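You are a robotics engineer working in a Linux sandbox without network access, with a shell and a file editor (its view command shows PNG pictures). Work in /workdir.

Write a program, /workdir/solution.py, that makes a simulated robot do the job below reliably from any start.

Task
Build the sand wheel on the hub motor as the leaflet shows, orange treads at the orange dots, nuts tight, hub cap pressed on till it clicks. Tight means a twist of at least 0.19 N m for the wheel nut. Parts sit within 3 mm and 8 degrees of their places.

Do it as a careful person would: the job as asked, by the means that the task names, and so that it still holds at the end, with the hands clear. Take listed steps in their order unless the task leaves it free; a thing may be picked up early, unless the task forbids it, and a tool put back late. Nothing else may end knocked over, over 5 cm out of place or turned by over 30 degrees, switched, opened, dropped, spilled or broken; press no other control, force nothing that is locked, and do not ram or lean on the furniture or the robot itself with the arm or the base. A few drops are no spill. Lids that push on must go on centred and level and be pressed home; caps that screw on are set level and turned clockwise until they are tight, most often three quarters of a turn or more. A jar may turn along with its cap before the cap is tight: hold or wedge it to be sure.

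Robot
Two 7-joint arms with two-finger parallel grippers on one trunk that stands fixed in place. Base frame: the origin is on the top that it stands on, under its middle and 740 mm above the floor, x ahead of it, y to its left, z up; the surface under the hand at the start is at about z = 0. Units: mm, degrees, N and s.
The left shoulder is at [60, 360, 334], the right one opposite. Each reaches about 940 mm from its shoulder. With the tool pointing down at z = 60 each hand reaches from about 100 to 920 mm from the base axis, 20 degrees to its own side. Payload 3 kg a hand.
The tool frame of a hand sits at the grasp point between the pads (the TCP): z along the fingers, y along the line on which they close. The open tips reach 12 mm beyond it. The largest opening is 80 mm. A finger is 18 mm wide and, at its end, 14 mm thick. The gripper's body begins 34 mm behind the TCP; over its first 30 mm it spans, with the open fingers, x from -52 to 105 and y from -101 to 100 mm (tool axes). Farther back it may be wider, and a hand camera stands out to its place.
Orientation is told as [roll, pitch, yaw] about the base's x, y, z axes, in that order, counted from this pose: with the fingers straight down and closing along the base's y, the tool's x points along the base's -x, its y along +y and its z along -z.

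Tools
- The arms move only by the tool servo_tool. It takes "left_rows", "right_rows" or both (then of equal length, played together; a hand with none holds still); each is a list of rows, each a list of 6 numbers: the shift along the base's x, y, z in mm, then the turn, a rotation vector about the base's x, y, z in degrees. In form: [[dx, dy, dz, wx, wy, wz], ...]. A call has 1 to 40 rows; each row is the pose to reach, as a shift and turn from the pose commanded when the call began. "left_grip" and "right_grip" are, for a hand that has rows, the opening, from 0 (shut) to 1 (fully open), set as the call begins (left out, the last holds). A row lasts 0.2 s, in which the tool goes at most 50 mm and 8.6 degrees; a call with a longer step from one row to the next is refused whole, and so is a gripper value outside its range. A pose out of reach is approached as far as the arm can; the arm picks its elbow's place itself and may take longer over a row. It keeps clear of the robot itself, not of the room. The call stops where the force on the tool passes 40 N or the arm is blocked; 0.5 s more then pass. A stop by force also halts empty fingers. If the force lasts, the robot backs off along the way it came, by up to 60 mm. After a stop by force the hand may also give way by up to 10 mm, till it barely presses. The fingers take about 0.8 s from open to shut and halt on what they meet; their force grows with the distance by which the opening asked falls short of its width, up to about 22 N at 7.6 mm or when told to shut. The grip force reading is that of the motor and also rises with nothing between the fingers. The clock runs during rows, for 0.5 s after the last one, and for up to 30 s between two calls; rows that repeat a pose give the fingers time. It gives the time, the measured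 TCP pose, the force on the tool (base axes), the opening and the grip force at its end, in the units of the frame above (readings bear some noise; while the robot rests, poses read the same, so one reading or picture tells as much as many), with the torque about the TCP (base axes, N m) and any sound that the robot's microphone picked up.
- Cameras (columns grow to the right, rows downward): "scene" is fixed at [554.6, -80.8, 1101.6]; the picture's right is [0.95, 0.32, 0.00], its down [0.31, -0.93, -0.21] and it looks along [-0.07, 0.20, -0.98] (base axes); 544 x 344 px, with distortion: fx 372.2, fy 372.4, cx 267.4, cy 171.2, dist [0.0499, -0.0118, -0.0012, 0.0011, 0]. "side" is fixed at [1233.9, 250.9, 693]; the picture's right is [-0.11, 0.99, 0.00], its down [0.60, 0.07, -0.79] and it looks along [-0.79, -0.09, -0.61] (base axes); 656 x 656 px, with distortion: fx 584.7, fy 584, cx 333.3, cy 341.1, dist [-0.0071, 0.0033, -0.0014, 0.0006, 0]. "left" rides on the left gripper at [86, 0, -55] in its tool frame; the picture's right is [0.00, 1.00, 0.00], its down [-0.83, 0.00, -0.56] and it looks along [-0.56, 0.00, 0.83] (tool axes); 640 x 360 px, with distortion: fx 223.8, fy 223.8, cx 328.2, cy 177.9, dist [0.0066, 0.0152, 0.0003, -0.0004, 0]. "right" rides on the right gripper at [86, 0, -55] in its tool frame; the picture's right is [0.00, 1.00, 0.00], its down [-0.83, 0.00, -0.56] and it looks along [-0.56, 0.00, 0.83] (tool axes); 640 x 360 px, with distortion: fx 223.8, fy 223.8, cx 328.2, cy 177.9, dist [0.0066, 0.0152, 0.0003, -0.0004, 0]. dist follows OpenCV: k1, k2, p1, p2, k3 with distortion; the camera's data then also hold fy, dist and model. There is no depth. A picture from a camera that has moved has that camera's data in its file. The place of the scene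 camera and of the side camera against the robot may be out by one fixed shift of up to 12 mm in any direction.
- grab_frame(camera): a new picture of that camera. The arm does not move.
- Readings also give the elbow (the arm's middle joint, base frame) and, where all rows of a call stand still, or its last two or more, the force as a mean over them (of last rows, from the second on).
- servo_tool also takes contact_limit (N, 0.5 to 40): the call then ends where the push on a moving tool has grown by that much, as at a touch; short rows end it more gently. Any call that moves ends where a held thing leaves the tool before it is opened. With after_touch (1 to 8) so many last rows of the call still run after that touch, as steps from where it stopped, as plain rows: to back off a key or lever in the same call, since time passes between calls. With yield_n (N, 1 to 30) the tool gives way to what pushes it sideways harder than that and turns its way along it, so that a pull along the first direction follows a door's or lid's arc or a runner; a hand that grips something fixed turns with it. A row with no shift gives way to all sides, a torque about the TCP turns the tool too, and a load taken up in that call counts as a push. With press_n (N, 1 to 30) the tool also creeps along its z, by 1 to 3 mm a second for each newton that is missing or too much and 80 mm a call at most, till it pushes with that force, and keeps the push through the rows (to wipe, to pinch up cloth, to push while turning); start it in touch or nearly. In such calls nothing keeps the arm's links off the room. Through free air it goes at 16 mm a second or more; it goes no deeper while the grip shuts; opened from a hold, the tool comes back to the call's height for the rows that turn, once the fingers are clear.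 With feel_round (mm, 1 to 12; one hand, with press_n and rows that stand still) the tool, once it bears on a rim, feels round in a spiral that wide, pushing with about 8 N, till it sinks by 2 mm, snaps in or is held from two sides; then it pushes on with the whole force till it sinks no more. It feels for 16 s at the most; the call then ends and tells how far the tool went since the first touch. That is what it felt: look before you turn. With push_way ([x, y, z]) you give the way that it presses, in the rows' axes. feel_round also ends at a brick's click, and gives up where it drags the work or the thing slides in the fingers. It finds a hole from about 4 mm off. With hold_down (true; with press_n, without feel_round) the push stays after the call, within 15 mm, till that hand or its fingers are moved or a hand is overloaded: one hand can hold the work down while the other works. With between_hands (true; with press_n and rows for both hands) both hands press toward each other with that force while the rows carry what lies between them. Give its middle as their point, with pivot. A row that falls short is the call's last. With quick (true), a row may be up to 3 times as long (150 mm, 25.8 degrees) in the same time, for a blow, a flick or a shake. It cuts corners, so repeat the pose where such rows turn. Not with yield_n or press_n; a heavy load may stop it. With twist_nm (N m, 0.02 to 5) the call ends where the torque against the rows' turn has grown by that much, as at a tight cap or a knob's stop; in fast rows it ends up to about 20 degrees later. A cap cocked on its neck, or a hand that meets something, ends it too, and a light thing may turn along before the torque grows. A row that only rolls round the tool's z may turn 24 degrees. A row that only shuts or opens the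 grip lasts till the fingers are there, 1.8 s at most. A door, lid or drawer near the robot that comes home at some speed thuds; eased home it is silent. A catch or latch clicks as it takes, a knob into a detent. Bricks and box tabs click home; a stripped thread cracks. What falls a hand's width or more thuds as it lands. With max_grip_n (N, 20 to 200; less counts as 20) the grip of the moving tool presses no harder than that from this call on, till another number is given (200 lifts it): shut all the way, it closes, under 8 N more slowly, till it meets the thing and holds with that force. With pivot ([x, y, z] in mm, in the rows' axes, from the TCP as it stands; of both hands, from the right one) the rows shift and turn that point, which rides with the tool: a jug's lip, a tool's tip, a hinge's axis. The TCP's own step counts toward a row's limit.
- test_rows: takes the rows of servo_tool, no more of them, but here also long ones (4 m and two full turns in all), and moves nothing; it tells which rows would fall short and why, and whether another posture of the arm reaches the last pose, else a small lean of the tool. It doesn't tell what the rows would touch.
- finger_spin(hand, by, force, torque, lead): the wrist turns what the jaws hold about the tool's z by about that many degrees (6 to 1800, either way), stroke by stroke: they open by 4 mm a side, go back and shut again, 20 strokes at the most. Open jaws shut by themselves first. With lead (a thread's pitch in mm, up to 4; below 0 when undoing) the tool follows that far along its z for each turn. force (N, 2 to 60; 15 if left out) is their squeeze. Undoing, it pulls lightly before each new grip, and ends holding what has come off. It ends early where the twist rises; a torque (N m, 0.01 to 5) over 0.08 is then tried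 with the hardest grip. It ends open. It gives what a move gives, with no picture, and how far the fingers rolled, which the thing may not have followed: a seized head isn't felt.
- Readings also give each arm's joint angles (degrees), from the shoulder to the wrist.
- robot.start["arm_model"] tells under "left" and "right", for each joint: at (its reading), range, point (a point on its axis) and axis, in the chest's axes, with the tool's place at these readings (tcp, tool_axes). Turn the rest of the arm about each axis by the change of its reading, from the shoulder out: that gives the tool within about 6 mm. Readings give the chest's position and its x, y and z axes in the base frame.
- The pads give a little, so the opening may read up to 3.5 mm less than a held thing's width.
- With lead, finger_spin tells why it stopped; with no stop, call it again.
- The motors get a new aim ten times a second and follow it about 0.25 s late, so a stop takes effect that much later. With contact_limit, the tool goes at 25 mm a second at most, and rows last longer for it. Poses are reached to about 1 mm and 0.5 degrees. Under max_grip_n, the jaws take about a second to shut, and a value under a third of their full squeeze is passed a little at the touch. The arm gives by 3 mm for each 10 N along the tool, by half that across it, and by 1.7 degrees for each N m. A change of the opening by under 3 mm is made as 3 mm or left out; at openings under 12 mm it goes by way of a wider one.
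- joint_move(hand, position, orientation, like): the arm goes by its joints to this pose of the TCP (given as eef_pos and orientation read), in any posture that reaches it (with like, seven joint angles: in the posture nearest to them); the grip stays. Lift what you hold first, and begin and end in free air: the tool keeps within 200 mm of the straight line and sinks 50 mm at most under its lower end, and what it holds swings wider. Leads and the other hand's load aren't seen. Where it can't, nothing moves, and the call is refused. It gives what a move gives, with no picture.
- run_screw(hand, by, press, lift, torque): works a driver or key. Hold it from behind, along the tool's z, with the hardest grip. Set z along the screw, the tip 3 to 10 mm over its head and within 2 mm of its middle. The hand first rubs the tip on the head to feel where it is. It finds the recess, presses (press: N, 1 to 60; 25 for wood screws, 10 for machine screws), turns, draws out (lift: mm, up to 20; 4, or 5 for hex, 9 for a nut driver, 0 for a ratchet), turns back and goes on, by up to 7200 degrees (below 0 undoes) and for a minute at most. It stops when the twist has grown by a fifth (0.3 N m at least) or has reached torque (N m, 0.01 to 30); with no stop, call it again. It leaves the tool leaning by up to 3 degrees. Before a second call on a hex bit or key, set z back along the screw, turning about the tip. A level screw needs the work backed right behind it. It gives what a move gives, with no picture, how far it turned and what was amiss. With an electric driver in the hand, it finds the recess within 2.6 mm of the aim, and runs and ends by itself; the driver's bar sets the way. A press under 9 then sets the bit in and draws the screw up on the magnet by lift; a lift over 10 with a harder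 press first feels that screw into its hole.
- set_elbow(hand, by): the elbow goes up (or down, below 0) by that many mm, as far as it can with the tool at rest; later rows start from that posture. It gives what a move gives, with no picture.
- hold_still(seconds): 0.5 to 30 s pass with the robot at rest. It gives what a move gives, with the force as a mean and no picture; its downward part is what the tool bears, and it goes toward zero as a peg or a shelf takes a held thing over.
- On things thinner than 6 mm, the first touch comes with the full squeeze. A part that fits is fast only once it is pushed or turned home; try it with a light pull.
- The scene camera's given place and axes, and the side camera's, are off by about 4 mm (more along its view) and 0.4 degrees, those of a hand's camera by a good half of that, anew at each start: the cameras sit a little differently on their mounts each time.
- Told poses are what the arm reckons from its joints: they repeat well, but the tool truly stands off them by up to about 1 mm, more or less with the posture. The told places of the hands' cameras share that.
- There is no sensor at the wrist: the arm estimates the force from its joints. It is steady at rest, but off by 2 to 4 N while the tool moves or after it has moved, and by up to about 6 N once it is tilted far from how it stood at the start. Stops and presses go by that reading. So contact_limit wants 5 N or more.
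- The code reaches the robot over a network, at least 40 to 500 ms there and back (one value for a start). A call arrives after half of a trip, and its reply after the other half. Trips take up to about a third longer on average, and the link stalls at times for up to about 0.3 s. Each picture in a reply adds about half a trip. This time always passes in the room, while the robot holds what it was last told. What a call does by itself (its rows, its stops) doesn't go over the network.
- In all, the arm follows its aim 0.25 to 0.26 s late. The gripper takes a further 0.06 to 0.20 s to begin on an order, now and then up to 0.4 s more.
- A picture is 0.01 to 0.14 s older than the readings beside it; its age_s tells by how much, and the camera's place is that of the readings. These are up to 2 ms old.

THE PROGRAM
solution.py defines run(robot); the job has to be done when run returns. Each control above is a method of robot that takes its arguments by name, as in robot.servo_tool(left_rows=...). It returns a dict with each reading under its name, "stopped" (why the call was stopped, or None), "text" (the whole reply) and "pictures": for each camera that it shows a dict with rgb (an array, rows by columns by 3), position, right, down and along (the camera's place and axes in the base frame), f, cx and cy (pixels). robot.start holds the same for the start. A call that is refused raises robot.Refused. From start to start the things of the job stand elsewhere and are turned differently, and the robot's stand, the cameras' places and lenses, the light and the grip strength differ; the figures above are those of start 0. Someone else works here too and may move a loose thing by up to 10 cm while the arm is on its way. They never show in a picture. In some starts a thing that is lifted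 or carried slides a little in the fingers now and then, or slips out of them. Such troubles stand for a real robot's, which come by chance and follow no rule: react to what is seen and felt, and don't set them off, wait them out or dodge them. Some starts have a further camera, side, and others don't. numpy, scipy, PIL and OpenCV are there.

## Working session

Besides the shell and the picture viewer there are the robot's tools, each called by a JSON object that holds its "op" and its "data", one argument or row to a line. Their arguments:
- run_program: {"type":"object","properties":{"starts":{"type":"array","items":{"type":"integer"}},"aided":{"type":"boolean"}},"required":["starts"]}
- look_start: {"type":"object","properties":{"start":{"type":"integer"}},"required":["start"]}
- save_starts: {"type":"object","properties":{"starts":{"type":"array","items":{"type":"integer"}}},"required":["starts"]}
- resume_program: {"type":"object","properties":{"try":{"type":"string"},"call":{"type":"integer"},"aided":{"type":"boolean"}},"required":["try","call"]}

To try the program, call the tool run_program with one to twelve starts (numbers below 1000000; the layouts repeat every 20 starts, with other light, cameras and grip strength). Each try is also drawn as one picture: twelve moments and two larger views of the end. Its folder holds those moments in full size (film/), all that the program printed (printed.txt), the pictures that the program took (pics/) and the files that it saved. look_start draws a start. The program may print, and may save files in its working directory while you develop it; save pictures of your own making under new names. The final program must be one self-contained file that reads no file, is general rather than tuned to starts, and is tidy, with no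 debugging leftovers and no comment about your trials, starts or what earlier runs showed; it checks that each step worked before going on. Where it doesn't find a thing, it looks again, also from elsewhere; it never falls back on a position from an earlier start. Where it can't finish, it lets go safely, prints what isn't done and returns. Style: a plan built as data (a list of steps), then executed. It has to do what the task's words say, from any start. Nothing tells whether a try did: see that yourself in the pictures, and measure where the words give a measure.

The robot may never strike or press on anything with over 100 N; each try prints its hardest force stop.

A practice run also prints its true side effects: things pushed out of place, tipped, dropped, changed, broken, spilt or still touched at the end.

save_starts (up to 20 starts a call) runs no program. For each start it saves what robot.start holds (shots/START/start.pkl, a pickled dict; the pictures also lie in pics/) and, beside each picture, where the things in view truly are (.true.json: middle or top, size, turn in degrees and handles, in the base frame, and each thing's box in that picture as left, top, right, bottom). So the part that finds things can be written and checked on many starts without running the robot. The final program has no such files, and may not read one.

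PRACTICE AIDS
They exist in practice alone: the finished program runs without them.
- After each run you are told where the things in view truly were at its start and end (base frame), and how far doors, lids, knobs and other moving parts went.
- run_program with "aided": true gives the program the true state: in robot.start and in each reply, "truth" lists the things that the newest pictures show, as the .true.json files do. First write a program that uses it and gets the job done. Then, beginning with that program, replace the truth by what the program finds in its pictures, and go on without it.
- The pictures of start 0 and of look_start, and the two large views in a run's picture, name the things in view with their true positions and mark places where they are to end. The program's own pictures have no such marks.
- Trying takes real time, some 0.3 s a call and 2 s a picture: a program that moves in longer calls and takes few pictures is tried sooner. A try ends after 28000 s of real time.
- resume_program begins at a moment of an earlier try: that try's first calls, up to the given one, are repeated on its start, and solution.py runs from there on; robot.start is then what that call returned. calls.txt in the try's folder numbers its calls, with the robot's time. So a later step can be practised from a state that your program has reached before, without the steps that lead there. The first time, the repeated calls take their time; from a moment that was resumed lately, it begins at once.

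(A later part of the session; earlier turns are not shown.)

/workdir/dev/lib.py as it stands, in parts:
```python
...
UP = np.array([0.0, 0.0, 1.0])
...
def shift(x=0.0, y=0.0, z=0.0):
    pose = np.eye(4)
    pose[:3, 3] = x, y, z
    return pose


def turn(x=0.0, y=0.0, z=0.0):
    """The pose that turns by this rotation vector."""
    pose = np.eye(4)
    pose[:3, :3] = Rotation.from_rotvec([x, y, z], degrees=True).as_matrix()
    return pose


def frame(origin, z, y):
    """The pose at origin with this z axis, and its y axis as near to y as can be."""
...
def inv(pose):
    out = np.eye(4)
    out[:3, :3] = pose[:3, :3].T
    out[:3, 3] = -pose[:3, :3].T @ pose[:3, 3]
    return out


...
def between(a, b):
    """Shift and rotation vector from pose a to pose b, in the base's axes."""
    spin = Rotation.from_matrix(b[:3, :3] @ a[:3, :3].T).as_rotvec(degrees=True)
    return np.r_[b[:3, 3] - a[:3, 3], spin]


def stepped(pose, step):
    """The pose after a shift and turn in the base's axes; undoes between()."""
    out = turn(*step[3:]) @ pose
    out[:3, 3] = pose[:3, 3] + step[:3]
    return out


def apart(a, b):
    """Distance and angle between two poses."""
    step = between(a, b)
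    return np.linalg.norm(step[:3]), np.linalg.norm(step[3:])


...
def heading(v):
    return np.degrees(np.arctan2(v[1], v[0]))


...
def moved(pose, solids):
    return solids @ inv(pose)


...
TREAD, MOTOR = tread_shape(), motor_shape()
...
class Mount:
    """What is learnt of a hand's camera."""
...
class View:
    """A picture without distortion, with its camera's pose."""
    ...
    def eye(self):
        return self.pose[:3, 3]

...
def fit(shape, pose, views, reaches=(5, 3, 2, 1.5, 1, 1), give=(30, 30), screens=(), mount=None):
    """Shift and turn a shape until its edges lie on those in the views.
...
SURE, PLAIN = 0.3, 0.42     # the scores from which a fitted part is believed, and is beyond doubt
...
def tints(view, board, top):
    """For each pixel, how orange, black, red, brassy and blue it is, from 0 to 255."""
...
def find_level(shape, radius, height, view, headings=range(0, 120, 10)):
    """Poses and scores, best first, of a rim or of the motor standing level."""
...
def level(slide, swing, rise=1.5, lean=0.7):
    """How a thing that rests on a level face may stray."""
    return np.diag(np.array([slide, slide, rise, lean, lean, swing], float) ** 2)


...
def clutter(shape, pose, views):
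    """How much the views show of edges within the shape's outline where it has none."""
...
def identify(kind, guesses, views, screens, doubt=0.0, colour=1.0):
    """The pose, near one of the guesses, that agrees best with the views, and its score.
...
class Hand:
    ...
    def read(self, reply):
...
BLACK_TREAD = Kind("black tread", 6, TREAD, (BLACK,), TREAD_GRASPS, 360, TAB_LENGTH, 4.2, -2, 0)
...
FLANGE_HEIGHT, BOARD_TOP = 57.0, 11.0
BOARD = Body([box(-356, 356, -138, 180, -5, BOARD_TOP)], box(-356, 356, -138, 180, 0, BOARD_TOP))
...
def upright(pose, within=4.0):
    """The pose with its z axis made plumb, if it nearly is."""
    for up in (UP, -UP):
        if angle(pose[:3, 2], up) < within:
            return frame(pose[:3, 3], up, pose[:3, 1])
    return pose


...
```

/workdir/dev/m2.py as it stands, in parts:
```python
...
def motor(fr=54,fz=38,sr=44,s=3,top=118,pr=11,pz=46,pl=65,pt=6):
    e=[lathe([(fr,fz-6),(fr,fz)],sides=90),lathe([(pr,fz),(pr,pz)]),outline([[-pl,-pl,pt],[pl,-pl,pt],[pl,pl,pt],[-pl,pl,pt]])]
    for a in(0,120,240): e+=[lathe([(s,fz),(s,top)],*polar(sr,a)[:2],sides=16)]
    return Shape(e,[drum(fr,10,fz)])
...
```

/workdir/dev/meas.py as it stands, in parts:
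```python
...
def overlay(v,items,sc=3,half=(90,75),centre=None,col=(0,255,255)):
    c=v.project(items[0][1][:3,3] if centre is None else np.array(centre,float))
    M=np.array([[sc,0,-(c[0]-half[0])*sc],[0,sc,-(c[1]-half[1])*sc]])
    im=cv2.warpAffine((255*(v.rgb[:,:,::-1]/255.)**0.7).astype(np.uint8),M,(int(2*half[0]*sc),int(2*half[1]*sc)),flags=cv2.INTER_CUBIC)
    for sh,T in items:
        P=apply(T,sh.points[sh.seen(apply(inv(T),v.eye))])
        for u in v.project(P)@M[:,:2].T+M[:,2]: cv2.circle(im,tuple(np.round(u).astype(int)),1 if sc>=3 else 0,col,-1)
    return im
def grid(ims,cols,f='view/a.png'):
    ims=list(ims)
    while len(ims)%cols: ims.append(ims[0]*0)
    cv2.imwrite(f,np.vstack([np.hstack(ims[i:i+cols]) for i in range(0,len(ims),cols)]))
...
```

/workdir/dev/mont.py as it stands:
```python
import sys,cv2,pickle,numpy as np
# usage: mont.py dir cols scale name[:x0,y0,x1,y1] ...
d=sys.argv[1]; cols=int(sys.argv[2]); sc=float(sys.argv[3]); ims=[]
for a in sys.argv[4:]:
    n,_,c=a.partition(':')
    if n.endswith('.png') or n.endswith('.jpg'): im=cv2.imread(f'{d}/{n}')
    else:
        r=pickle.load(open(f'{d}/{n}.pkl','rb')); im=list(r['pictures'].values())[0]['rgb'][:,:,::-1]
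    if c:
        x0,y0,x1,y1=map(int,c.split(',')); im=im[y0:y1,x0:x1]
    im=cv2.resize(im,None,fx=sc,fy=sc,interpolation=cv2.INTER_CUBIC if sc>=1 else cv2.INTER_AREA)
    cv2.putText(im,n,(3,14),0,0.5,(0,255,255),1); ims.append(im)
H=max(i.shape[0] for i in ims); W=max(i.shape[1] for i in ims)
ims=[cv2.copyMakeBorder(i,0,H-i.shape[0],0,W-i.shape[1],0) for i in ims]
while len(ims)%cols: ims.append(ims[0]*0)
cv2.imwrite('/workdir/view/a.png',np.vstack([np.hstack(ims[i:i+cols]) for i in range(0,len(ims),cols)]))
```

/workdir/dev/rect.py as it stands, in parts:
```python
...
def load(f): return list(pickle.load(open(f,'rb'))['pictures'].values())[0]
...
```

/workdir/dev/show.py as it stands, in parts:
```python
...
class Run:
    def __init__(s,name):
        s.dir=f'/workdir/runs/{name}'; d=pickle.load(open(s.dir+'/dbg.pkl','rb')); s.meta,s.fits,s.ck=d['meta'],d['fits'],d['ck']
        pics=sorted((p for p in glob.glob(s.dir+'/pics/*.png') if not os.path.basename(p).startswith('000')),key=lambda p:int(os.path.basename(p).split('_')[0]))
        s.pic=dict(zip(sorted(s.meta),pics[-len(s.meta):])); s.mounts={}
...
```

```bash
cd /workdir && cat > dev/grabs.py <<'EOF'
import json,glob,os,sys
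def grabs(run):
    calls=[l.split() for l in open(f'runs/{run}/calls.txt')]
    gr=[(int(c[0]),float(c[1])) for c in calls if c[3]=='grab_frame']
    pics=sorted(glob.glob(f'runs/{run}/pics/*.json'),key=lambda p:int(os.path.basename(p).split('_')[0]))
    pics=[p for p in pics if not os.path.basename(p).startswith('000')]
    return [(n,t,p[:-5]) for (n,t),p in zip(gr,pics)]
if __name__=='__main__':
    for n,t,p in grabs(sys.argv[1]):
        if float(sys.argv[2])<t<float(sys.argv[3]):
            j=json.load(open(p+'.json')); print(n,t,os.path.basename(p),[round(x) for x in j['position']],end=' | ')
EOF
python3 dev/grabs.py 048_start134 560 1050
```

```text
340 563.1 378_right [344, -33, 177] | 346 571.3 384_right [346, -31, 218] | 351 581.2 390_left [670, 130, 114] | 357 590.6 396_left [687, 134, 111] | 362 597.8 401_left [642, 233, 178] | 366 602.6 405_right [555, 23, 294] | 375 616.7 415_right [556, 66, 262] | 379 624.2 419_right [558, -37, 230] | 382 628.8 422_right [557, -35, 178] | 388 635.2 428_right [557, -35, 178] | 394 643.5 435_right [555, -32, 218] | 399 655.5 440_left [324, 372, 103] | 405 664.9 446_left [333, 359, 101] | 409 669.0 450_left [624, 233, 182] | 413 675.2 454_right [756, 22, 241] | 422 688.8 464_right [739, 64, 215] | 426 693.2 468_right [545, -60, 230] | 429 699.6 471_right [545, -53, 185] | 435 707.8 477_right [539, -53, 224] | 438 711.0 480_right [685, 103, 163] | 444 719.9 487_right [695, 96, 159] | 447 723.8 490_right [750, -51, 144] | 453 732.1 496_right [730, -46, 176] | 456 737.6 499_right [622, -125, 115] | 462 746.8 505_right [629, -115, 115] | 466 750.8 510_right [641, 8, 173] | 470 754.6 514_left [557, 222, 288] | 479 768.5 523_left [558, 179, 253] | 483 772.4 527_left [439, 127, 226] | 486 776.9 530_left [437, 124, 176] | 492 785.2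 536_left [436, 122, 216] | 495 790.6 540_left [570, 106, 253] | 498 794.9 543_left [422, 106, 253] | 501 798.6 546_left [454, -10, 252] | 504 805.8 549_left [525, 52, 278] | 507 809.5 552_left [408, 84, 278] | 510 813.1 555_left [377, -33, 278] | 513 821.5 558_left [493, -65, 278] | 516 829.5 561_left [188, 48, 145] | 522 839.6 568_left [188, 47, 140] | 525 844.6 571_left [532, -15, 242] | 528 847.9 574_left [532, -12, 221] | 534 857.0 580_left [532, -12, 250] | 537 860.7 583_left [525, 53, 285] | 540 865.0 586_left [377, 51, 285] | 543 871.7 589_left [496, -64, 285] | 546 880.9 593_left [366, -20, 245] | 552 891.2 599_left [368, -18, 240] | 555 892.8 602_left [369, -15, 243] | 558 896.1 605_left [369, -15, 222] | 564 905.2 611_left [370, -16, 250] | 567 912.0 614_left [525, 51, 286] | 570 916.2 617_left [377, 52, 285] | 573 923.0 620_left [493, -64, 285] | 576 926.3 623_left [529, -18, 250] | 582 936.3 630_left [530, -16, 245] | 585 938.0 633_left [533, -13, 243] | 588 941.3 636_left [533, -12, 222] | 594 950.0 642_left [534, -12, 221] | 601 972.0 649_left [531, -18, 247] | 604 975.7 652_left [525, 52, 281] | 607 979.4 656_left [408, 83, 281] | 610 983.2 659_left [377, -35, 281] | 613 991.5 662_left [493, -66, 280] | 618 1011.0 667_right [313, 67, 149] | 624 1020.4 673_right [309, 65, 143] | 627 1025.4 676_right [404, 13, 243] | 630 1028.7 679_right [405, 12, 224] | 636 1036.8 686_right [405, 10, 264] | 641 1044.6 691_left [403, -14, 239] | 
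```

```bash
cd /workdir && python3 dev/mont.py runs/048_start134/pics 2 1.0 422_right.png 428_right.png 435_right.png 477_right.png 549_left.png 552_left.png 555_left.png 558_left.png; sed -n 378,396p runs/048_start134/calls.txt
```

```text
378 624.1 s servo_tool
379 624.2 s grab_frame
380 625.5 s servo_tool
381 628.6 s servo_tool
382 628.8 s grab_frame
383 630.3 s servo_tool
384 631.7 s servo_tool
385 632.9 s servo_tool
386 634.0 s servo_tool
387 635.0 s servo_tool
388 635.2 s grab_frame
389 636.7 s servo_tool
390 638.8 s servo_tool
391 640.0 s servo_tool
392 641.9 s servo_tool
393 643.3 s servo_tool
394 643.5 s grab_frame
395 645.5 s test_rows
396 652.0 s servo_tool
```

View /workdir/view/a.png

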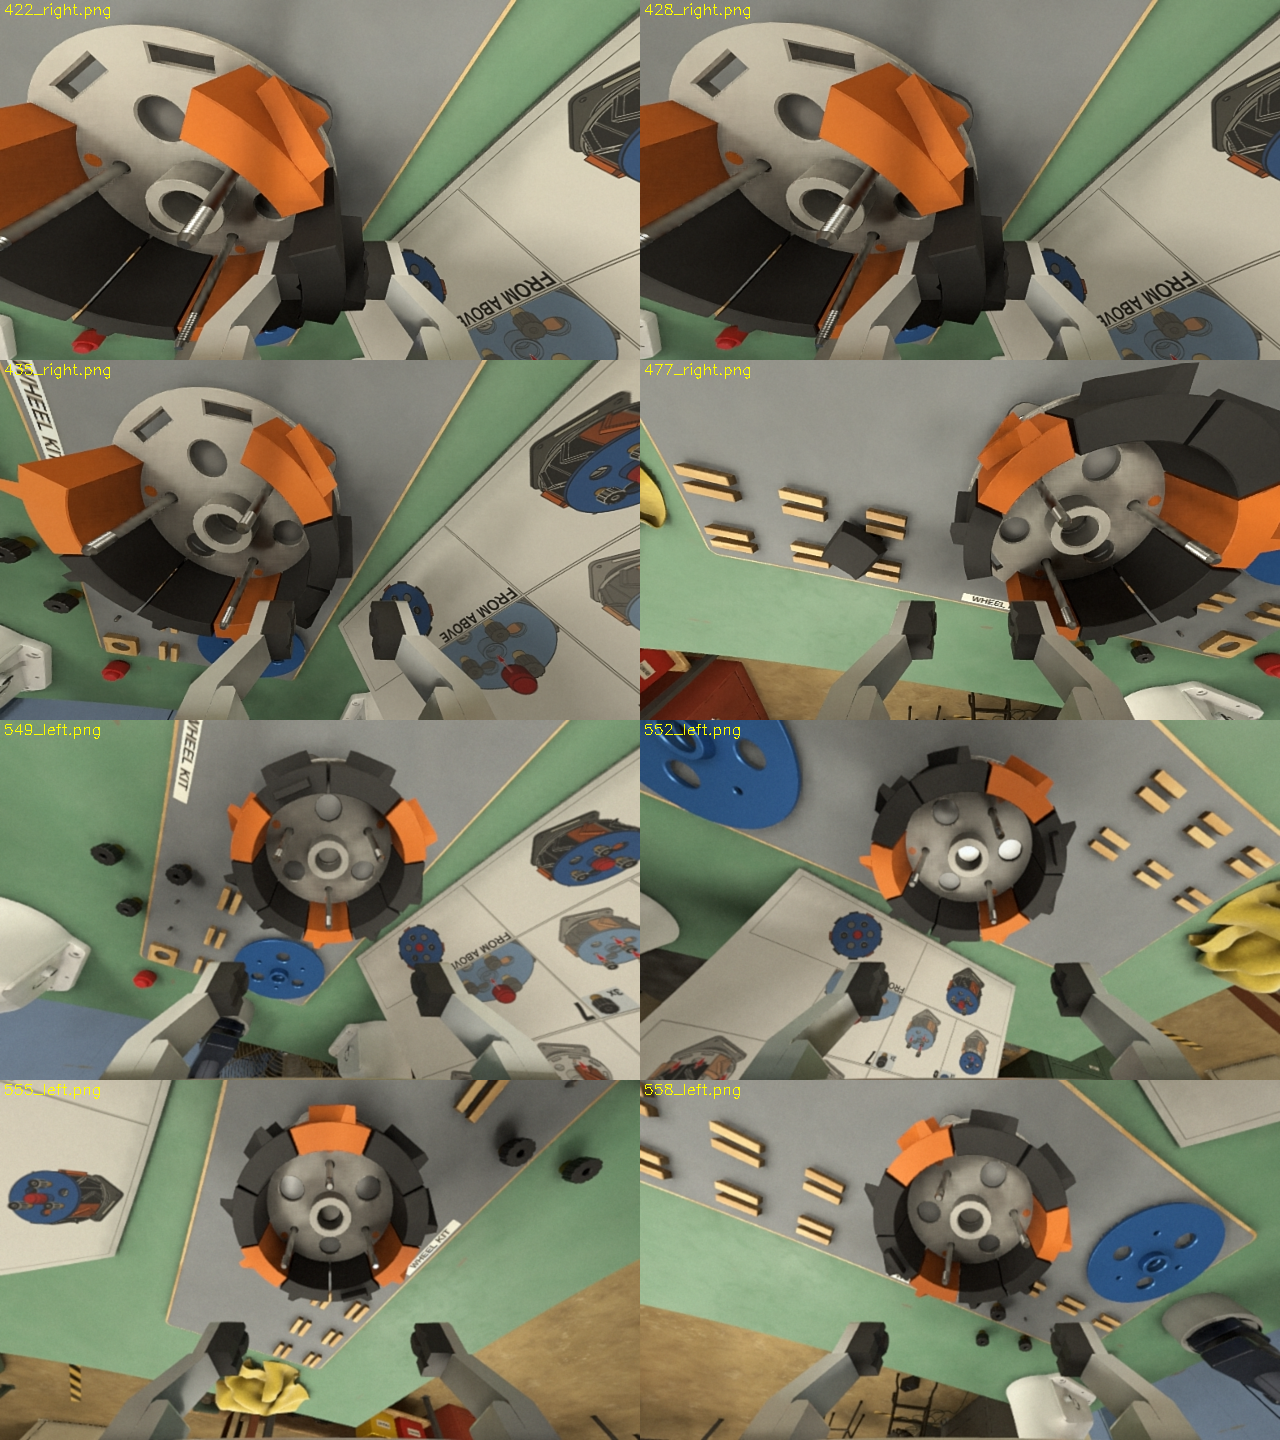

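```bash
cd /workdir && python3 dev/mont.py runs/048_start134/pics 3 1.25 480_right.png:150,90,490,360 487_right.png:150,90,490,360 490_right.png:150,90,490,360 496_right.png:150,90,490,360 499_right.png:150,90,490,360 505_right.png:150,90,490,360 510_right.png:150,90,490,360 514_left.png:150,90,490,360 523_left.png:150,90,490,360 527_left.png:150,90,490,360 530_left.png:150,90,490,360 536_left.png:150,90,490,360
```

```text
(no output)
```

View /workdir/view/a.png

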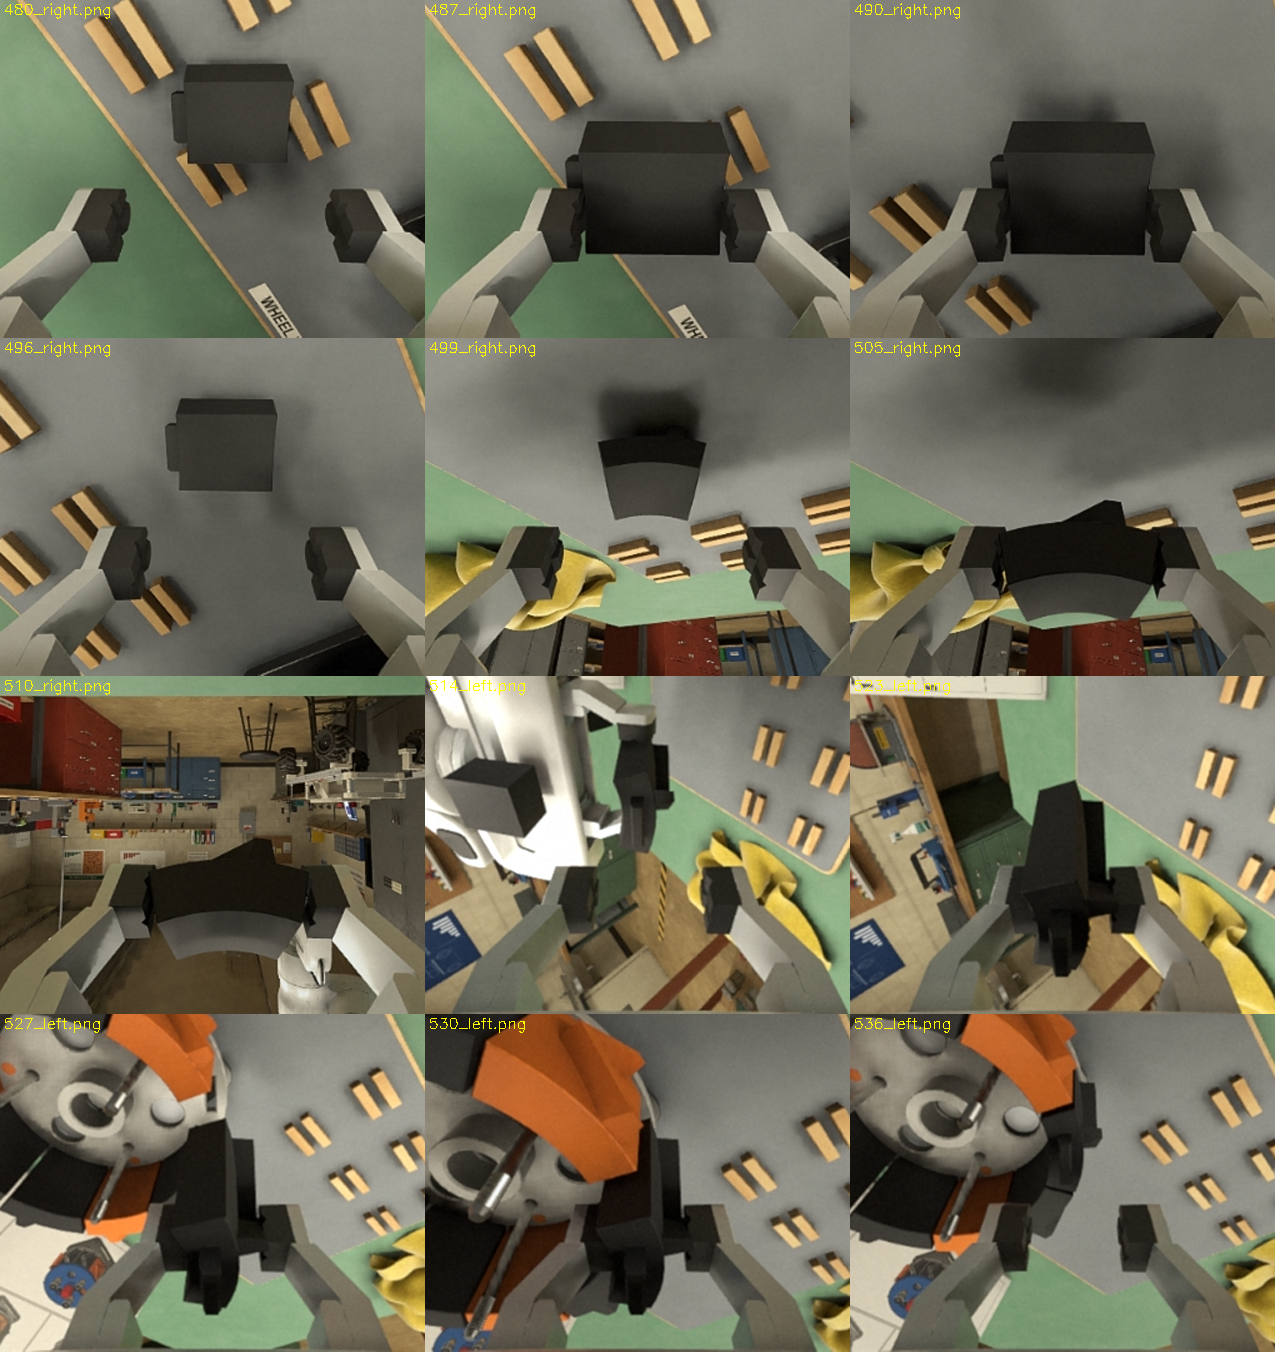

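```bash
cd /workdir
cat dev/show.py dev/job.py; ls runs/*/dbg.pkl | sed 's/runs\///;s/\/dbg.pkl//' | tr '\n' ' '; echo; sed -n 1,75p src/d_find.py; sed -n 185,207p src/d_find.py
```

```text
# show.py RUN cols scale n[:full|:raw] ... : pictures of a dev run with the fits drawn -> view/a.png
import sys,glob,os; os.environ['OPENBLAS_NUM_THREADS']='1'
exec(open('/workdir/dev/meas.py').read())
KINDS={k.name:k for k in (HUB,)+RIMS+SMALL_PARTS}
class Run:
    def __init__(s,name):
        s.dir=f'/workdir/runs/{name}'; d=pickle.load(open(s.dir+'/dbg.pkl','rb')); s.meta,s.fits,s.ck=d['meta'],d['fits'],d['ck']
        pics=sorted((p for p in glob.glob(s.dir+'/pics/*.png') if not os.path.basename(p).startswith('000')),key=lambda p:int(os.path.basename(p).split('_')[0]))
        s.pic=dict(zip(sorted(s.meta),pics[-len(s.meta):])); s.mounts={}
    def checkpoint(s,n): return pickle.loads(s.ck[max(k for k in s.ck if k<=n)])
    def bench(s,n):
        c=s.checkpoint(n); b=Bench(); b.board=c['board']; b.parts=[Part(KINDS[k],p,PLAN[i] if isinstance(i,int) else i) for k,p,i in c['parts']]; return b
    def view(s,n,tint=True):
        m=s.meta[n]; c=s.checkpoint(n); mt=s.mounts.setdefault(m['side'],Mount()); mt.error,mt.offset=m['error'],m['offset']
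        if not mt.greys: mt.greys=list(c['mounts'][m['side']=='right']['greys'])
        v=View({**m['pic'],'rgb':cv2.imread(s.pic[n])[:,:,::-1].copy()},mt,m['tool'],m['gap']); v.truth=m['truth']; v.tool=m['tool']; v.n=n
        if tint and c['board'] is not None: v.tints=tints(v,moved(c['board'],BOARD.solids),BOARD_TOP)
        return v
if __name__=='__main__' and sys.argv[0].endswith('show.py'):
    R=Run(sys.argv[1]); cols=int(sys.argv[2]); sc=float(sys.argv[3]); ims=[]
    for a in sys.argv[4:]:
        n,_,mode=a.partition(':'); n=int(n); v=R.view(n,False)
        items=[(KINDS[k].shape,p) for m,k,_,p,_ in R.fits if abs(m)==n and (m>0 or mode=='full')]
        if mode in('full','raw') or not items:
            im=(255*(v.rgb[:,:,::-1]/255.)**0.7).astype(np.uint8); im=cv2.resize(im,None,fx=sc,fy=sc,interpolation=cv2.INTER_CUBIC)
            for sh,T in (items if mode!='raw' else []):
                for u in v.project(apply(T,sh.points[sh.seen(apply(inv(T),v.eye))])): cv2.circle(im,tuple(np.round(np.clip(u,-9,9999)*sc).astype(int)),0,(0,255,255),-1)
        else: im=overlay(v,items[-1:] if mode!='bare' else [],sc,(100,80),items[-1][1][:3,3])
        cv2.putText(im,a,(3,14),0,0.5,(0,255,0),1); ims.append(im)
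    H=max(i.shape[0] for i in ims); W=max(i.shape[1] for i in ims)
    grid([cv2.copyMakeBorder(i,0,H-i.shape[0],0,W-i.shape[1],0) for i in ims],cols)
# helper: job(run,n) -> a Job with the bench of a checkpoint, hands at home (no robot)
import sys; _a=sys.argv; sys.argv=['x']; exec(open('/workdir/dev/show.py').read()); sys.argv=_a
import time
np.set_printoptions(precision=1,suppress=True,linewidth=170)
def job(run,n):
    R=Run(run); c=R.checkpoint(n)
    class Rb: start=c['start']
    j=Job(Rb); b=R.bench(n); j.bench.parts,j.bench.board=b.parts,b.board
    for h in j.hands: h.pose=h.aim=h.home
    return R,j
019_start1 019_start16 019_start3 020_start1 020_start16 020_start3 021_start20 021_start21 021_start22 021_start23 021_start24 021_start25 021_start26 021_start27 021_start28 021_start29 022_start30 022_start31 022_start32 022_start33 022_start34 022_start35 022_start36 022_start37 022_start38 022_start39 023_start40 023_start43 023_start45 023_start48 023_start49 023_start54 023_start56 023_start59 028_start63 028_start64 028_start66 028_start67 028_start71 028_start73 028_start74 028_start75 028_start76 028_start77 028_start78 028_start79 029_start74 030_start74 031_start83 031_start84 031_start85 031_start87 031_start88 031_start89 031_start91 031_start94 031_start96 031_start97 031_start98 031_start99 032_start83 033_start83 034_start83 035_start83 


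# ---------------------------------------------------------------- finding things

ORANGE, BLACK, RED, BRASS, BLUE = range(5)
CELL = 3.0
SURE, PLAIN = 0.3, 0.42     # the scores from which a fitted part is believed, and is beyond doubt

# The rounds of a search, each allowing for more glare: in what share of the views a cell has to be
# tinted, how much the tints count in a score, and the score that a nut or the cap needs.
ROUNDS = ((0.72, 1.0, PLAIN), (0.55, 1.0, SURE + 0.05), (0.38, 0.5, SURE + 0.07))


def ramp(value, none, full):
    return np.clip((value - none) / (full - none), 0, 1)


def board_grey(view, board, top):
    """The colour that the grey board has in the light and shade at each pixel."""
    small = cv2.resize(view.rgb.astype(np.float32), None, fx=0.25, fy=0.25, interpolation=cv2.INTER_AREA)
    u, v = np.meshgrid(np.arange(1.5, view.size[0], 4), np.arange(1.5, view.size[1], 4))
    rays = np.stack([u - view.centre[0], v - view.centre[1], 0 * u + view.f], -1) @ view.pose[:3, :3].T
    places = view.eye + rays * (top - view.eye[2]) / np.minimum(rays[..., 2:], -1e-6)
    neutral = (np.ptp(small, axis=2) < 0.3 * small.max(2)) & (view.clear[::4, ::4] > 0)
    on_board = neutral & (outside(board, places) < 1)
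    grey = usual = np.median(view.mount.greys or [np.full(3, 125.0)], axis=0)
    if on_board.sum() > 100:
        grey = np.percentile(small[on_board], 60, axis=0)
        view.mount.greys.append(grey)
        grey = grey * np.clip(grey.mean(), 0.65 * usual.mean(), 1.3 * usual.mean()) / grey.mean()
    lit, light = small.mean(2) / grey.mean(), np.ones_like(u)
    for _ in range(3):
        plain = on_board & (lit > 0.68 * light) & (lit < 1.4)
        light = (ndimage.gaussian_filter(lit * plain, 4) + 0.02) / (ndimage.gaussian_filter(1.0 * plain, 4) + 0.02)
    return (cv2.resize(np.minimum(light, 1.1), tuple(view.size))[..., None] * grey).astype(np.float32)


def tints(view, board, top):
    """For each pixel, how orange, black, red, brassy and blue it is, from 0 to 255."""
    r, g, b = np.moveaxis(view.rgb / board_grey(view, board, top) + 0.02, 2, 0)
    warm, yellow, bright = np.log(r / g), np.log(g / b), np.maximum(r, np.maximum(g, b))
    orange = ramp(warm, 0.27, 0.4) * ramp(yellow / np.maximum(warm, 0.1), 0.55, 0.8)
    red = ramp(warm, 0.45, 0.7) * ramp(yellow / np.maximum(warm, 0.1), 0.7, 0.5)
    black = ramp(bright, 0.75, 0.55) * ramp(np.abs(r - g), 0.12, 0.07) * ramp(np.abs(g - b), 0.2, 0.12)
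    brass = ramp(yellow, 0.35, 0.55) * ramp(warm, 0.45, 0.3) * ramp(warm, -0.2, -0.08)
    blue = ramp(warm + yellow, -0.15, -0.35)
    return (255 * np.dstack([orange, black, red, brass, blue])).astype(np.uint8)


def find_discs(view, radius, height, most=4):
    """The likeliest middles of level discs of this size."""
    xs, ys = np.arange(0, 1000, 2.0), np.arange(-300, 400, 2.0)
    uv = view.project(np.stack([*np.meshgrid(xs, ys), np.full((len(ys), len(xs)), height)], -1))
    flat = sample(view.rgb, uv)
    dx, dy = cv2.Sobel(flat, cv2.CV_32F, 1, 0), cv2.Sobel(flat, cv2.CV_32F, 0, 1)
    norm = ((dx * dx + dy * dy).sum(2) + 3000) / np.maximum(view.inside(uv), 1e-6)
    span = np.arange(-radius // 2 - 5, radius // 2 + 6) * 2.0
    x, y = np.meshgrid(span, span)
    ring, twice = np.exp(-0.5 * ((np.hypot(x, y) - radius) / 2.5) ** 2), 2 * np.arctan2(y, x)
    votes = (cv2.filter2D((dx * dx - dy * dy).sum(2) / norm, -1, ring * np.cos(twice))
             + cv2.filter2D(2 * (dx * dy).sum(2) / norm, -1, ring * np.sin(twice)))
    rows, columns = np.nonzero(votes == ndimage.maximum_filter(votes, 15))
    best = np.argsort(-votes[rows, columns])[:most]
    return np.c_[xs[columns[best]], ys[rows[best]], np.full(len(best), height)]


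def find_level(shape, radius, height, view, headings=range(0, 120, 10)):
    """Poses and scores, best first, of a rim or of the motor standing level."""
    found = []
    for middle in find_discs(view, radius, height):
        guesses = [fit(shape, shift(*middle) @ turn(z=a), [view], (4, 2, 1), level(4, 5)) for a in headings]
        found.append(fit(shape, max(guesses, key=lambda guess: guess[1])[0], [view], give=level(4, 5, 4)))
    return sorted(found, key=lambda guess: -guess[1])


    return right / total


def nearest_views(views, place, most=5):
    showing = [v for v in views if v.inside(v.project(place), 10) and sample(v.clear, v.project(place)) > 0.5]
    return sorted(showing, key=lambda view: np.linalg.norm(view.eye - place))[:most]


def clutter(shape, pose, views):
    """How much the views show of edges within the shape's outline where it has none."""
    found = [np.zeros(1)]
    for view in views:
        covered = np.zeros_like(view.clear)
        for block in shape.blocks:
            cv2.fillConvexPoly(covered, view.outline(apply(pose, block)), 1)
        uv = np.argwhere(covered & view.clear)[:, ::-1]
        edges = view.project(apply(pose, shape.points[shape.seen(apply(inv(pose), view.eye))]))
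        uv = uv[view.inside(uv) & (cKDTree(edges).query(uv)[0] > 2.2)]
        change = np.linalg.norm([sample(view.rgb, uv + d) - sample(view.rgb, uv - d) for d in np.eye(2)], axis=(0, 2))
        found.append(plainness(change / 2, sample(view.rgb, uv).mean(1)) ** 2)
    return np.concatenate(found).mean()
```

```bash
cd /workdir && cat src/a_geom.py | sed -n 1,107p; ls runs | tr '\n' ' '
```

```text
"""Builds the sand wheel on the hub motor.

The hand cameras find each part by fitting its edges. A planner picks grasps and ways that touch
nothing else; a part that lies the wrong way up is passed from one hand to the other. PLAN, near
the end, lists the steps.
"""

import functools
import itertools
from dataclasses import dataclass

import cv2
import numpy as np
from scipy import ndimage
from scipy.linalg import block_diag
from scipy.spatial import ConvexHull, cKDTree
from scipy.spatial.transform import Rotation

# ---------------------------------------------------------------- poses
# A pose is a 4 x 4 matrix. Lengths are in mm, angles in degrees.

UP = np.array([0.0, 0.0, 1.0])
FINGERS_DOWN = np.diag([-1.0, 1.0, -1.0, 1.0])


def unit(v):
    v = np.asarray(v, float)
    return v / (np.linalg.norm(v, axis=-1, keepdims=True) + 1e-12)


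def shift(x=0.0, y=0.0, z=0.0):
    pose = np.eye(4)
    pose[:3, 3] = x, y, z
    return pose


def turn(x=0.0, y=0.0, z=0.0):
    """The pose that turns by this rotation vector."""
    pose = np.eye(4)
    pose[:3, :3] = Rotation.from_rotvec([x, y, z], degrees=True).as_matrix()
    return pose


def frame(origin, z, y):
    """The pose at origin with this z axis, and its y axis as near to y as can be."""
    z = unit(z)
    x = unit(np.cross(y, z))
    pose = shift(*origin)
    pose[:3, :3] = np.column_stack([x, np.cross(z, x), z])
    return pose


def inv(pose):
    out = np.eye(4)
    out[:3, :3] = pose[:3, :3].T
    out[:3, 3] = -pose[:3, :3].T @ pose[:3, 3]
    return out


def apply(pose, points):
    return np.asarray(points, float) @ pose[:3, :3].T + pose[:3, 3]


def between(a, b):
    """Shift and rotation vector from pose a to pose b, in the base's axes."""
    spin = Rotation.from_matrix(b[:3, :3] @ a[:3, :3].T).as_rotvec(degrees=True)
    return np.r_[b[:3, 3] - a[:3, 3], spin]


def stepped(pose, step):
    """The pose after a shift and turn in the base's axes; undoes between()."""
    out = turn(*step[3:]) @ pose
    out[:3, 3] = pose[:3, 3] + step[:3]
    return out


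def apart(a, b):
    """Distance and angle between two poses."""
    step = between(a, b)
    return np.linalg.norm(step[:3]), np.linalg.norm(step[3:])


def angle(a, b):
    return np.degrees(np.arccos(np.clip(unit(a) @ unit(b), -1, 1)))


def lean(poses):
    """How far the fingers point from straight down."""
    return np.degrees(np.arccos(np.clip(-poses[..., 2, 2], -1, 1)))


def over(place, yaw, pitch=0.0, back=0.0):
    """The tool pointing at a place from so far back; its camera looks toward yaw."""
    return shift(*place) @ turn(z=yaw) @ turn(y=pitch) @ FINGERS_DOWN @ shift(z=-back)


def heading(v):
    return np.degrees(np.arctan2(v[1], v[0]))


def wrap(degrees, period=360.0):
    return (degrees + period / 2) % period - period / 2


def polar(radius, degrees, z=0.0):
    a = np.radians(degrees)
    return np.stack(np.broadcast_arrays(radius * np.cos(a), radius * np.sin(a), z), -1).astype(float)
002_start1 003_start17 004_start17 005_start17 006_start3 007_start3 008_start3 009_start14 009_start8 010_start1 010_start11 010_start13 010_start14 010_start15 010_start16 010_start19 010_start2 010_start3 010_start5 010_start8 010_start9 011_start12 012_start0 013_start0 014_start0 015_start0 016_start0 017_start0 018_start0 019_start1 019_start16 019_start3 020_start1 020_start16 020_start3 021_start20 021_start21 021_start22 021_start23 021_start24 021_start25 021_start26 021_start27 021_start28 021_start29 022_start30 022_start31 022_start32 022_start33 022_start34 022_start35 022_start36 022_start37 022_start38 022_start39 023_start40 023_start43 023_start45 023_start48 023_start49 023_start54 023_start56 023_start59 024_start3 025_start14 025_start17 025_start3 025_start7 026_start17 027_start56 028_start63 028_start64 028_start66 028_start67 028_start71 028_start73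 028_start74 028_start75 028_start76 028_start77 028_start78 028_start79 029_start74 030_start74 031_start83 031_start84 031_start85 031_start87 031_start88 031_start89 031_start91 031_start94 031_start96 031_start97 031_start98 031_start99 032_start83 033_start83 034_start83 035_start83 036_start108 036_start109 036_start110 036_start111 036_start112 036_start113 036_start114 036_start115 036_start116 036_start117 036_start118 036_start119 037_start110 038_start109 039_start109 040_start109 041_start110 042_start110 043_start110 044_start110 045_start110 046_start110 047_start100 047_start101 047_start102 047_start103 047_start104 047_start105 047_start106 047_start107 047_start129 047_start130 047_start135 047_start138 048_start128 048_start131 048_start132 048_start133 048_start134 048_start136 048_start137 048_start139 
```

```bash
cd /workdir && head -12 dev/meas.py && cat > dev/raw.py <<'EOF'
# Raw(run): views of a clean run (no dbg.pkl); calibrates offline from its pictures
import sys,os; os.environ['OPENBLAS_NUM_THREADS']='1'
exec(open('/workdir/dev/meas.py').read())
import json,glob
sys.path.insert(0,'/workdir/dev'); from grabs import grabs
np.set_printoptions(precision=1,suppress=True,linewidth=170)
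CAM=frame([86,0,-55],[-0.562,0,0.827],[-0.827,0,-0.562])
class Raw:
    def __init__(s,run):
        s.run=run; s.g={int(os.path.basename(p).split('_')[0]):p for _,_,p in grabs(run)}; s.mounts={'left':Mount(),'right':Mount()}; s.board=None
        f=f'/tmp/cal_{run}.pkl'
        if os.path.exists(f):
            s.motor,ms=pickle.load(open(f,'rb'))
            for k in ms: s.mounts[k].__dict__.update(ms[k])
        else:
            s.calibrate(); pickle.dump((s.motor,{k:m.__dict__ for k,m in s.mounts.items()}),open(f,'wb'))
        s.board=s.motor@shift(z=-FLANGE_HEIGHT)@turn(z=-90)
        for n in list(s.g)[9:22]: s.view(n)
    def side(s,n): return s.g[n].split('_')[-1]
    def view(s,n,gap=80):
        p=s.g[n]; j=json.load(open(p+'.json')); j['rgb']=cv2.imread(p+'.png')[:,:,::-1].copy(); mt=s.mounts[s.side(n)]
        j['position']=np.array(j['position'])
        tool=frame(j['position']+mt.offset,j['along'],j['down'])@inv(CAM)
        v=View(j,mt,tool,gap); v.tool=tool; v.n=n
        if s.board is not None: v.tints=tints(v,moved(s.board,BOARD.solids),BOARD_TOP)
        return v
    def calibrate(s):
        ns=list(s.g); motor=upright(find_level(MOTOR,55,FLANGE_HEIGHT,s.view(ns[0]),range(0,360,15))[0][0]); poses=[]
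        near=[heading(motor[:3,0])+a for a in(-4,0,4)]
        for side in('left','right'):
            mt=s.mounts[side]; views=[s.view(n) for n in ns[1:9] if s.side(n)==side]
            seen=[(v,*find_level(MOTOR,55,FLANGE_HEIGHT,v,near)[0]) for v in views]
            seen=[(v,p) for v,p,sc in seen if sc>SURE and apart(p,motor)[0]<30]
            slopes=np.vstack([np.c_[np.eye(3),-v.told[:3,:3]] for v,_ in seen]+[np.r_[UP,0,0,0]])
            places=np.concatenate([p[:3,3] for _,p in seen]+[[FLANGE_HEIGHT]])
            place,error=np.split(np.linalg.lstsq(slopes,places,rcond=None)[0],2); mt.error=shift(*error)
            pose,score=fit(MOTOR,frame(place,UP,seen[0][1][:3,1]),[v for v,_ in seen],give=level(3,2,0.5,0.15),mount=mt)
            poses.append(upright(pose))
        s.motor=stepped(poses[0],between(*poses)/2)
        for side,p in zip(('left','right'),poses): s.mounts[side].offset=s.motor[:3,3]-p[:3,3]
EOF
cat > /tmp/x1.py <<'EOF'
exec(open('/workdir/dev/raw.py').read())
R=Raw('048_start134'); print(R.motor[:3,3],heading(R.motor[:3,0]))
NO=np.zeros((0,14,4))
v=R.view(480,72)
c=v.tool@shift(z=58)
gs=[frame(c[:3,3]+d,s*v.tool[:3,1],np.cross(s*v.tool[:3,1],-UP)) for s in(1,-1) for d in (0*UP,-5*UP,5*UP)]
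pose,score=identify(BLACK_TREAD,gs,[v],NO,1.0,0.35)
ims=[]
def rep(n,v,pose,held):
    doubt,col=(SURE+0.08,0.0) if held else (PLAIN,0.35)
    a,sa=identify(BLACK_TREAD,[pose],[v],NO,0,col); b,sb=identify(BLACK_TREAD,[a@turn(x=180)],[v],NO,0,col)
    p,s=identify(BLACK_TREAD,[pose],[v],NO,doubt,col)
    print(n,f'true {sa:.3f} clutter {clutter(TREAD,a,[v]):.3f} | flip {sb:.3f} clutter {clutter(TREAD,b,[v]):.3f} | chosen {s:.3f} turn {apart(p,a)[1]:.0f}',a[:3,3],a[:3,2])
    ims.append(overlay(v,[(TREAD,a)],1.6,(100,80),a[:3,3])); return a
pose=rep(480,v,pose,False)
v=R.view(487,57); pose=rep(487,v,shift(z=v.tool[2,3]-R.view(480).tool[2,3]+55)@pose,True); g=inv(v.tool)@pose
v=R.view(490,57); pose=rep(490,v,v.tool@g,True)
v=R.view(496,66); pose=rep(496,v,v.tool@shift(z=55)@g,False)
v=R.view(499,66); pose=rep(499,v,pose,False); g=inv(v.tool@shift(z=55))@pose
v=R.view(505,52); pose=rep(505,v,v.tool@g,True); g=inv(v.tool)@pose
v=R.view(510,52); pose=rep(510,v,v.tool@g,True)
v=R.view(514,40); pose=rep(514,v,pose,True); g=inv(v.tool@shift(z=55))@pose
for n in(523,527,530):
    v=R.view(n,26); pose=rep(n,v,v.tool@g,True); g=inv(v.tool)@pose
v=R.view(536,36); pose=rep(536,v,v.tool@shift(z=55)@g,False)
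H=max(i.shape[0] for i in ims); W=max(i.shape[1] for i in ims)
grid([cv2.copyMakeBorder(i,0,H-i.shape[0],0,W-i.shape[1],0) for i in ims],4)
pickle.dump(pose,open('/tmp/p536.pkl','wb'))
EOF
python3 /tmp/x1.py
```

```text
exec(open('/workdir/dev/lib.py').read())
import pickle
from scipy.optimize import least_squares
np.set_printoptions(precision=2,suppress=True,linewidth=170)
def loadv(f,mount):
    r=pickle.load(open(f,'rb')); v=View(list(r['pictures'].values())[0],mount,r.get('tool'),r.get('gap'))
    v.truth=r.get('truth'); return v
def overlay(v,items,sc=3,half=(90,75),centre=None,col=(0,255,255)):
    c=v.project(items[0][1][:3,3] if centre is None else np.array(centre,float))
    M=np.array([[sc,0,-(c[0]-half[0])*sc],[0,sc,-(c[1]-half[1])*sc]])
    im=cv2.warpAffine((255*(v.rgb[:,:,::-1]/255.)**0.7).astype(np.uint8),M,(int(2*half[0]*sc),int(2*half[1]*sc)),flags=cv2.INTER_CUBIC)
    for sh,T in items:
[450.4   9.8  57.1] 89.8654124368786
480 true 0.377 clutter 0.048 | flip 0.337 clutter 0.048 | chosen 0.377 turn 0 [636.3 126.6  28.9] [ 0.5  0.9 -0. ]
487 true 0.165 clutter 0.091 | flip 0.193 clutter 0.090 | chosen 0.600 turn 180 [634.8 126.3  79. ] [ 0.5  0.9 -0. ]
490 true 0.190 clutter 0.087 | flip 0.212 clutter 0.087 | chosen 0.610 turn 179 [687.2 -15.9  66.9] [0.5 0.9 0.1]
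496 true 0.356 clutter 0.057 | flip 0.351 clutter 0.056 | chosen 0.356 turn 0 [691.9 -18.1  45. ] [0.5 0.9 0. ]
499 true 0.236 clutter 0.080 | flip 0.254 clutter 0.074 | chosen 0.254 turn 179 [692.5 -18.8  42.9] [ 0.5  0.9 -0. ]
505 true 0.298 clutter 0.162 | flip 0.314 clutter 0.165 | chosen 0.298 turn 0 [690.7 -19.9  94.5] [ 0.5  0.9 -0. ]
510 true 0.220 clutter 0.096 | flip 0.238 clutter 0.098 | chosen 0.238 turn 179 [643.4 111.6 228.3] [-0.1  0.8  0.6]
514 true 0.305 clutter 0.213 | flip 0.299 clutter 0.189 | chosen 0.348 turn 180 [645.3 111.9 230.1] [-0.1  0.8  0.6]
523 true 0.000 clutter 0.159 | flip 0.000 clutter 0.126 | chosen 0.000 turn 0 [645.6 111.3 229.2] [-0.1  0.8  0.6]
527 true 0.000 clutter 0.160 | flip 0.000 clutter 0.130 | chosen 0.000 turn 0 [491.1  51.8 159. ] [-0.   0.1  1. ]
530 true 0.000 clutter 0.161 | flip 0.000 clutter 0.162 | chosen 0.000 turn 0 [489.2  50.4 107.4] [-0.  0.  1.]
536 true 0.224 clutter 0.194 | flip 0.197 clutter 0.220 | chosen 0.224 turn 0 [486.7  49.9  95.4] [-0.  0.  1.]
```

View /workdir/view/a.png

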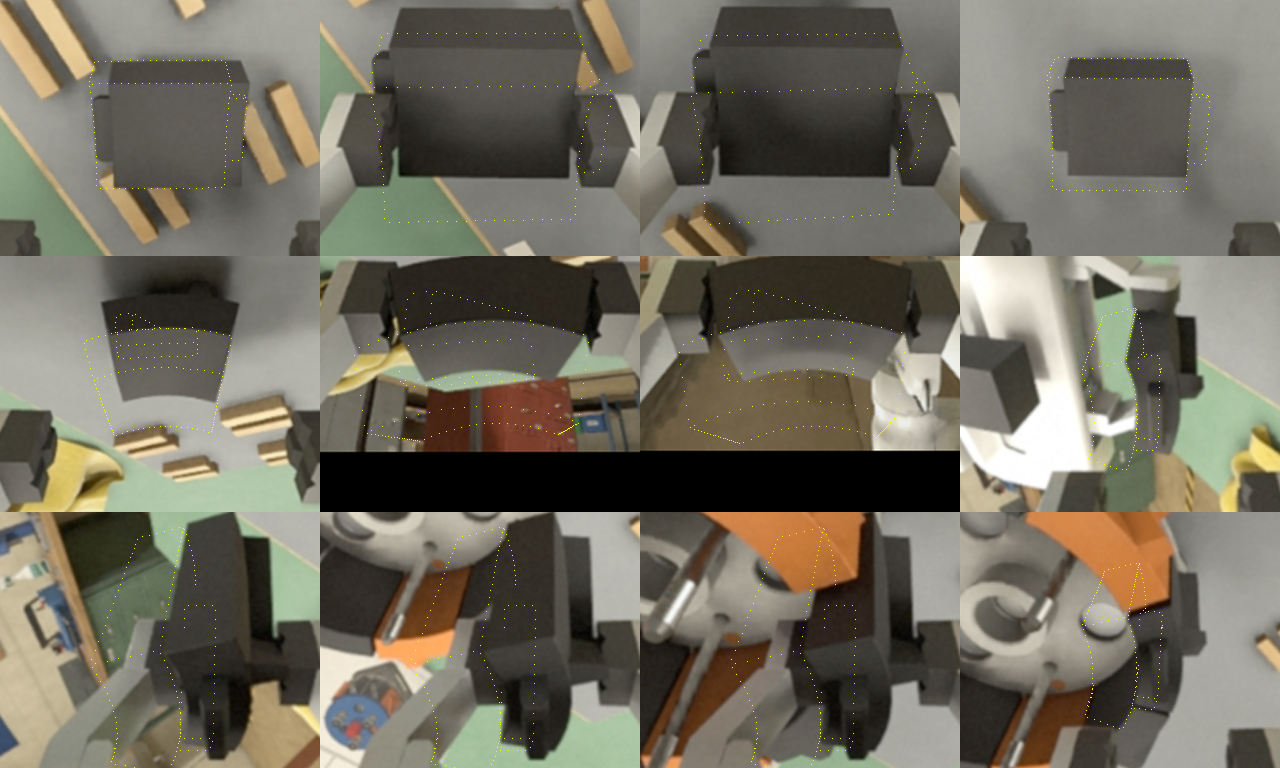

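```bash
cd /workdir && python3 - <<'EOF'
s=open('/tmp/x1.py').read()
s=s.replace("pose=rep(480,v,pose,False)\n","v7=R.view(487,57); p7,_=identify(BLACK_TREAD,[shift(z=v7.tool[2,3]-v.tool[2,3]+55)@pose],[v7],NO,1.0,0)\npose=rep(480,v,shift(z=-(v7.tool[2,3]-v.tool[2,3]+55))@p7,False)\n")
open('/tmp/x1.py','w').write(s)
EOF
python3 /tmp/x1.py
```

```text
[450.4   9.8  57.1] 89.8654124368786
480 true 0.382 clutter 0.024 | flip 0.357 clutter 0.023 | chosen 0.382 turn 0 [632.  123.3  17.1] [-0.5 -0.9 -0. ]
487 true 0.603 clutter 0.055 | flip 0.592 clutter 0.055 | chosen 0.603 turn 0 [634.8 124.3  65.7] [-0.5 -0.9  0. ]
490 true 0.610 clutter 0.054 | flip 0.586 clutter 0.053 | chosen 0.610 turn 0 [687.  -17.9  53.6] [-0.5 -0.9  0. ]
496 true 0.611 clutter 0.026 | flip 0.516 clutter 0.026 | chosen 0.611 turn 0 [688.3 -19.4  28.7] [-0.5 -0.9  0. ]
499 true 0.622 clutter 0.039 | flip 0.518 clutter 0.042 | chosen 0.622 turn 0 [687.3 -20.8  30.2] [-0.5 -0.9  0. ]
505 true 0.585 clutter 0.056 | flip 0.453 clutter 0.057 | chosen 0.585 turn 0 [687.9 -19.5  79.2] [-0.5 -0.9  0. ]
510 true 0.546 clutter 0.062 | flip 0.433 clutter 0.071 | chosen 0.546 turn 0 [641.3 118.2 214.2] [-0.  -0.8 -0.6]
514 true 0.486 clutter 0.117 | flip 0.411 clutter 0.150 | chosen 0.486 turn 0 [640.4 120.2 215.3] [-0.  -0.8 -0.6]
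523 true 0.469 clutter 0.099 | flip 0.432 clutter 0.106 | chosen 0.469 turn 0 [640.8 120.7 213.5] [-0.  -0.8 -0.6]
527 true 0.475 clutter 0.095 | flip 0.425 clutter 0.109 | chosen 0.475 turn 0 [499.7  68.4 155.9] [ 0. -0. -1.]
530 true 0.474 clutter 0.140 | flip 0.423 clutter 0.150 | chosen 0.474 turn 0 [497.3  67.4 104.8] [-0.  0. -1.]
536 true 0.421 clutter 0.131 | flip 0.338 clutter 0.142 | chosen 0.421 turn 0 [496.1  64.6  89.7] [ 0.  0. -1.]
```

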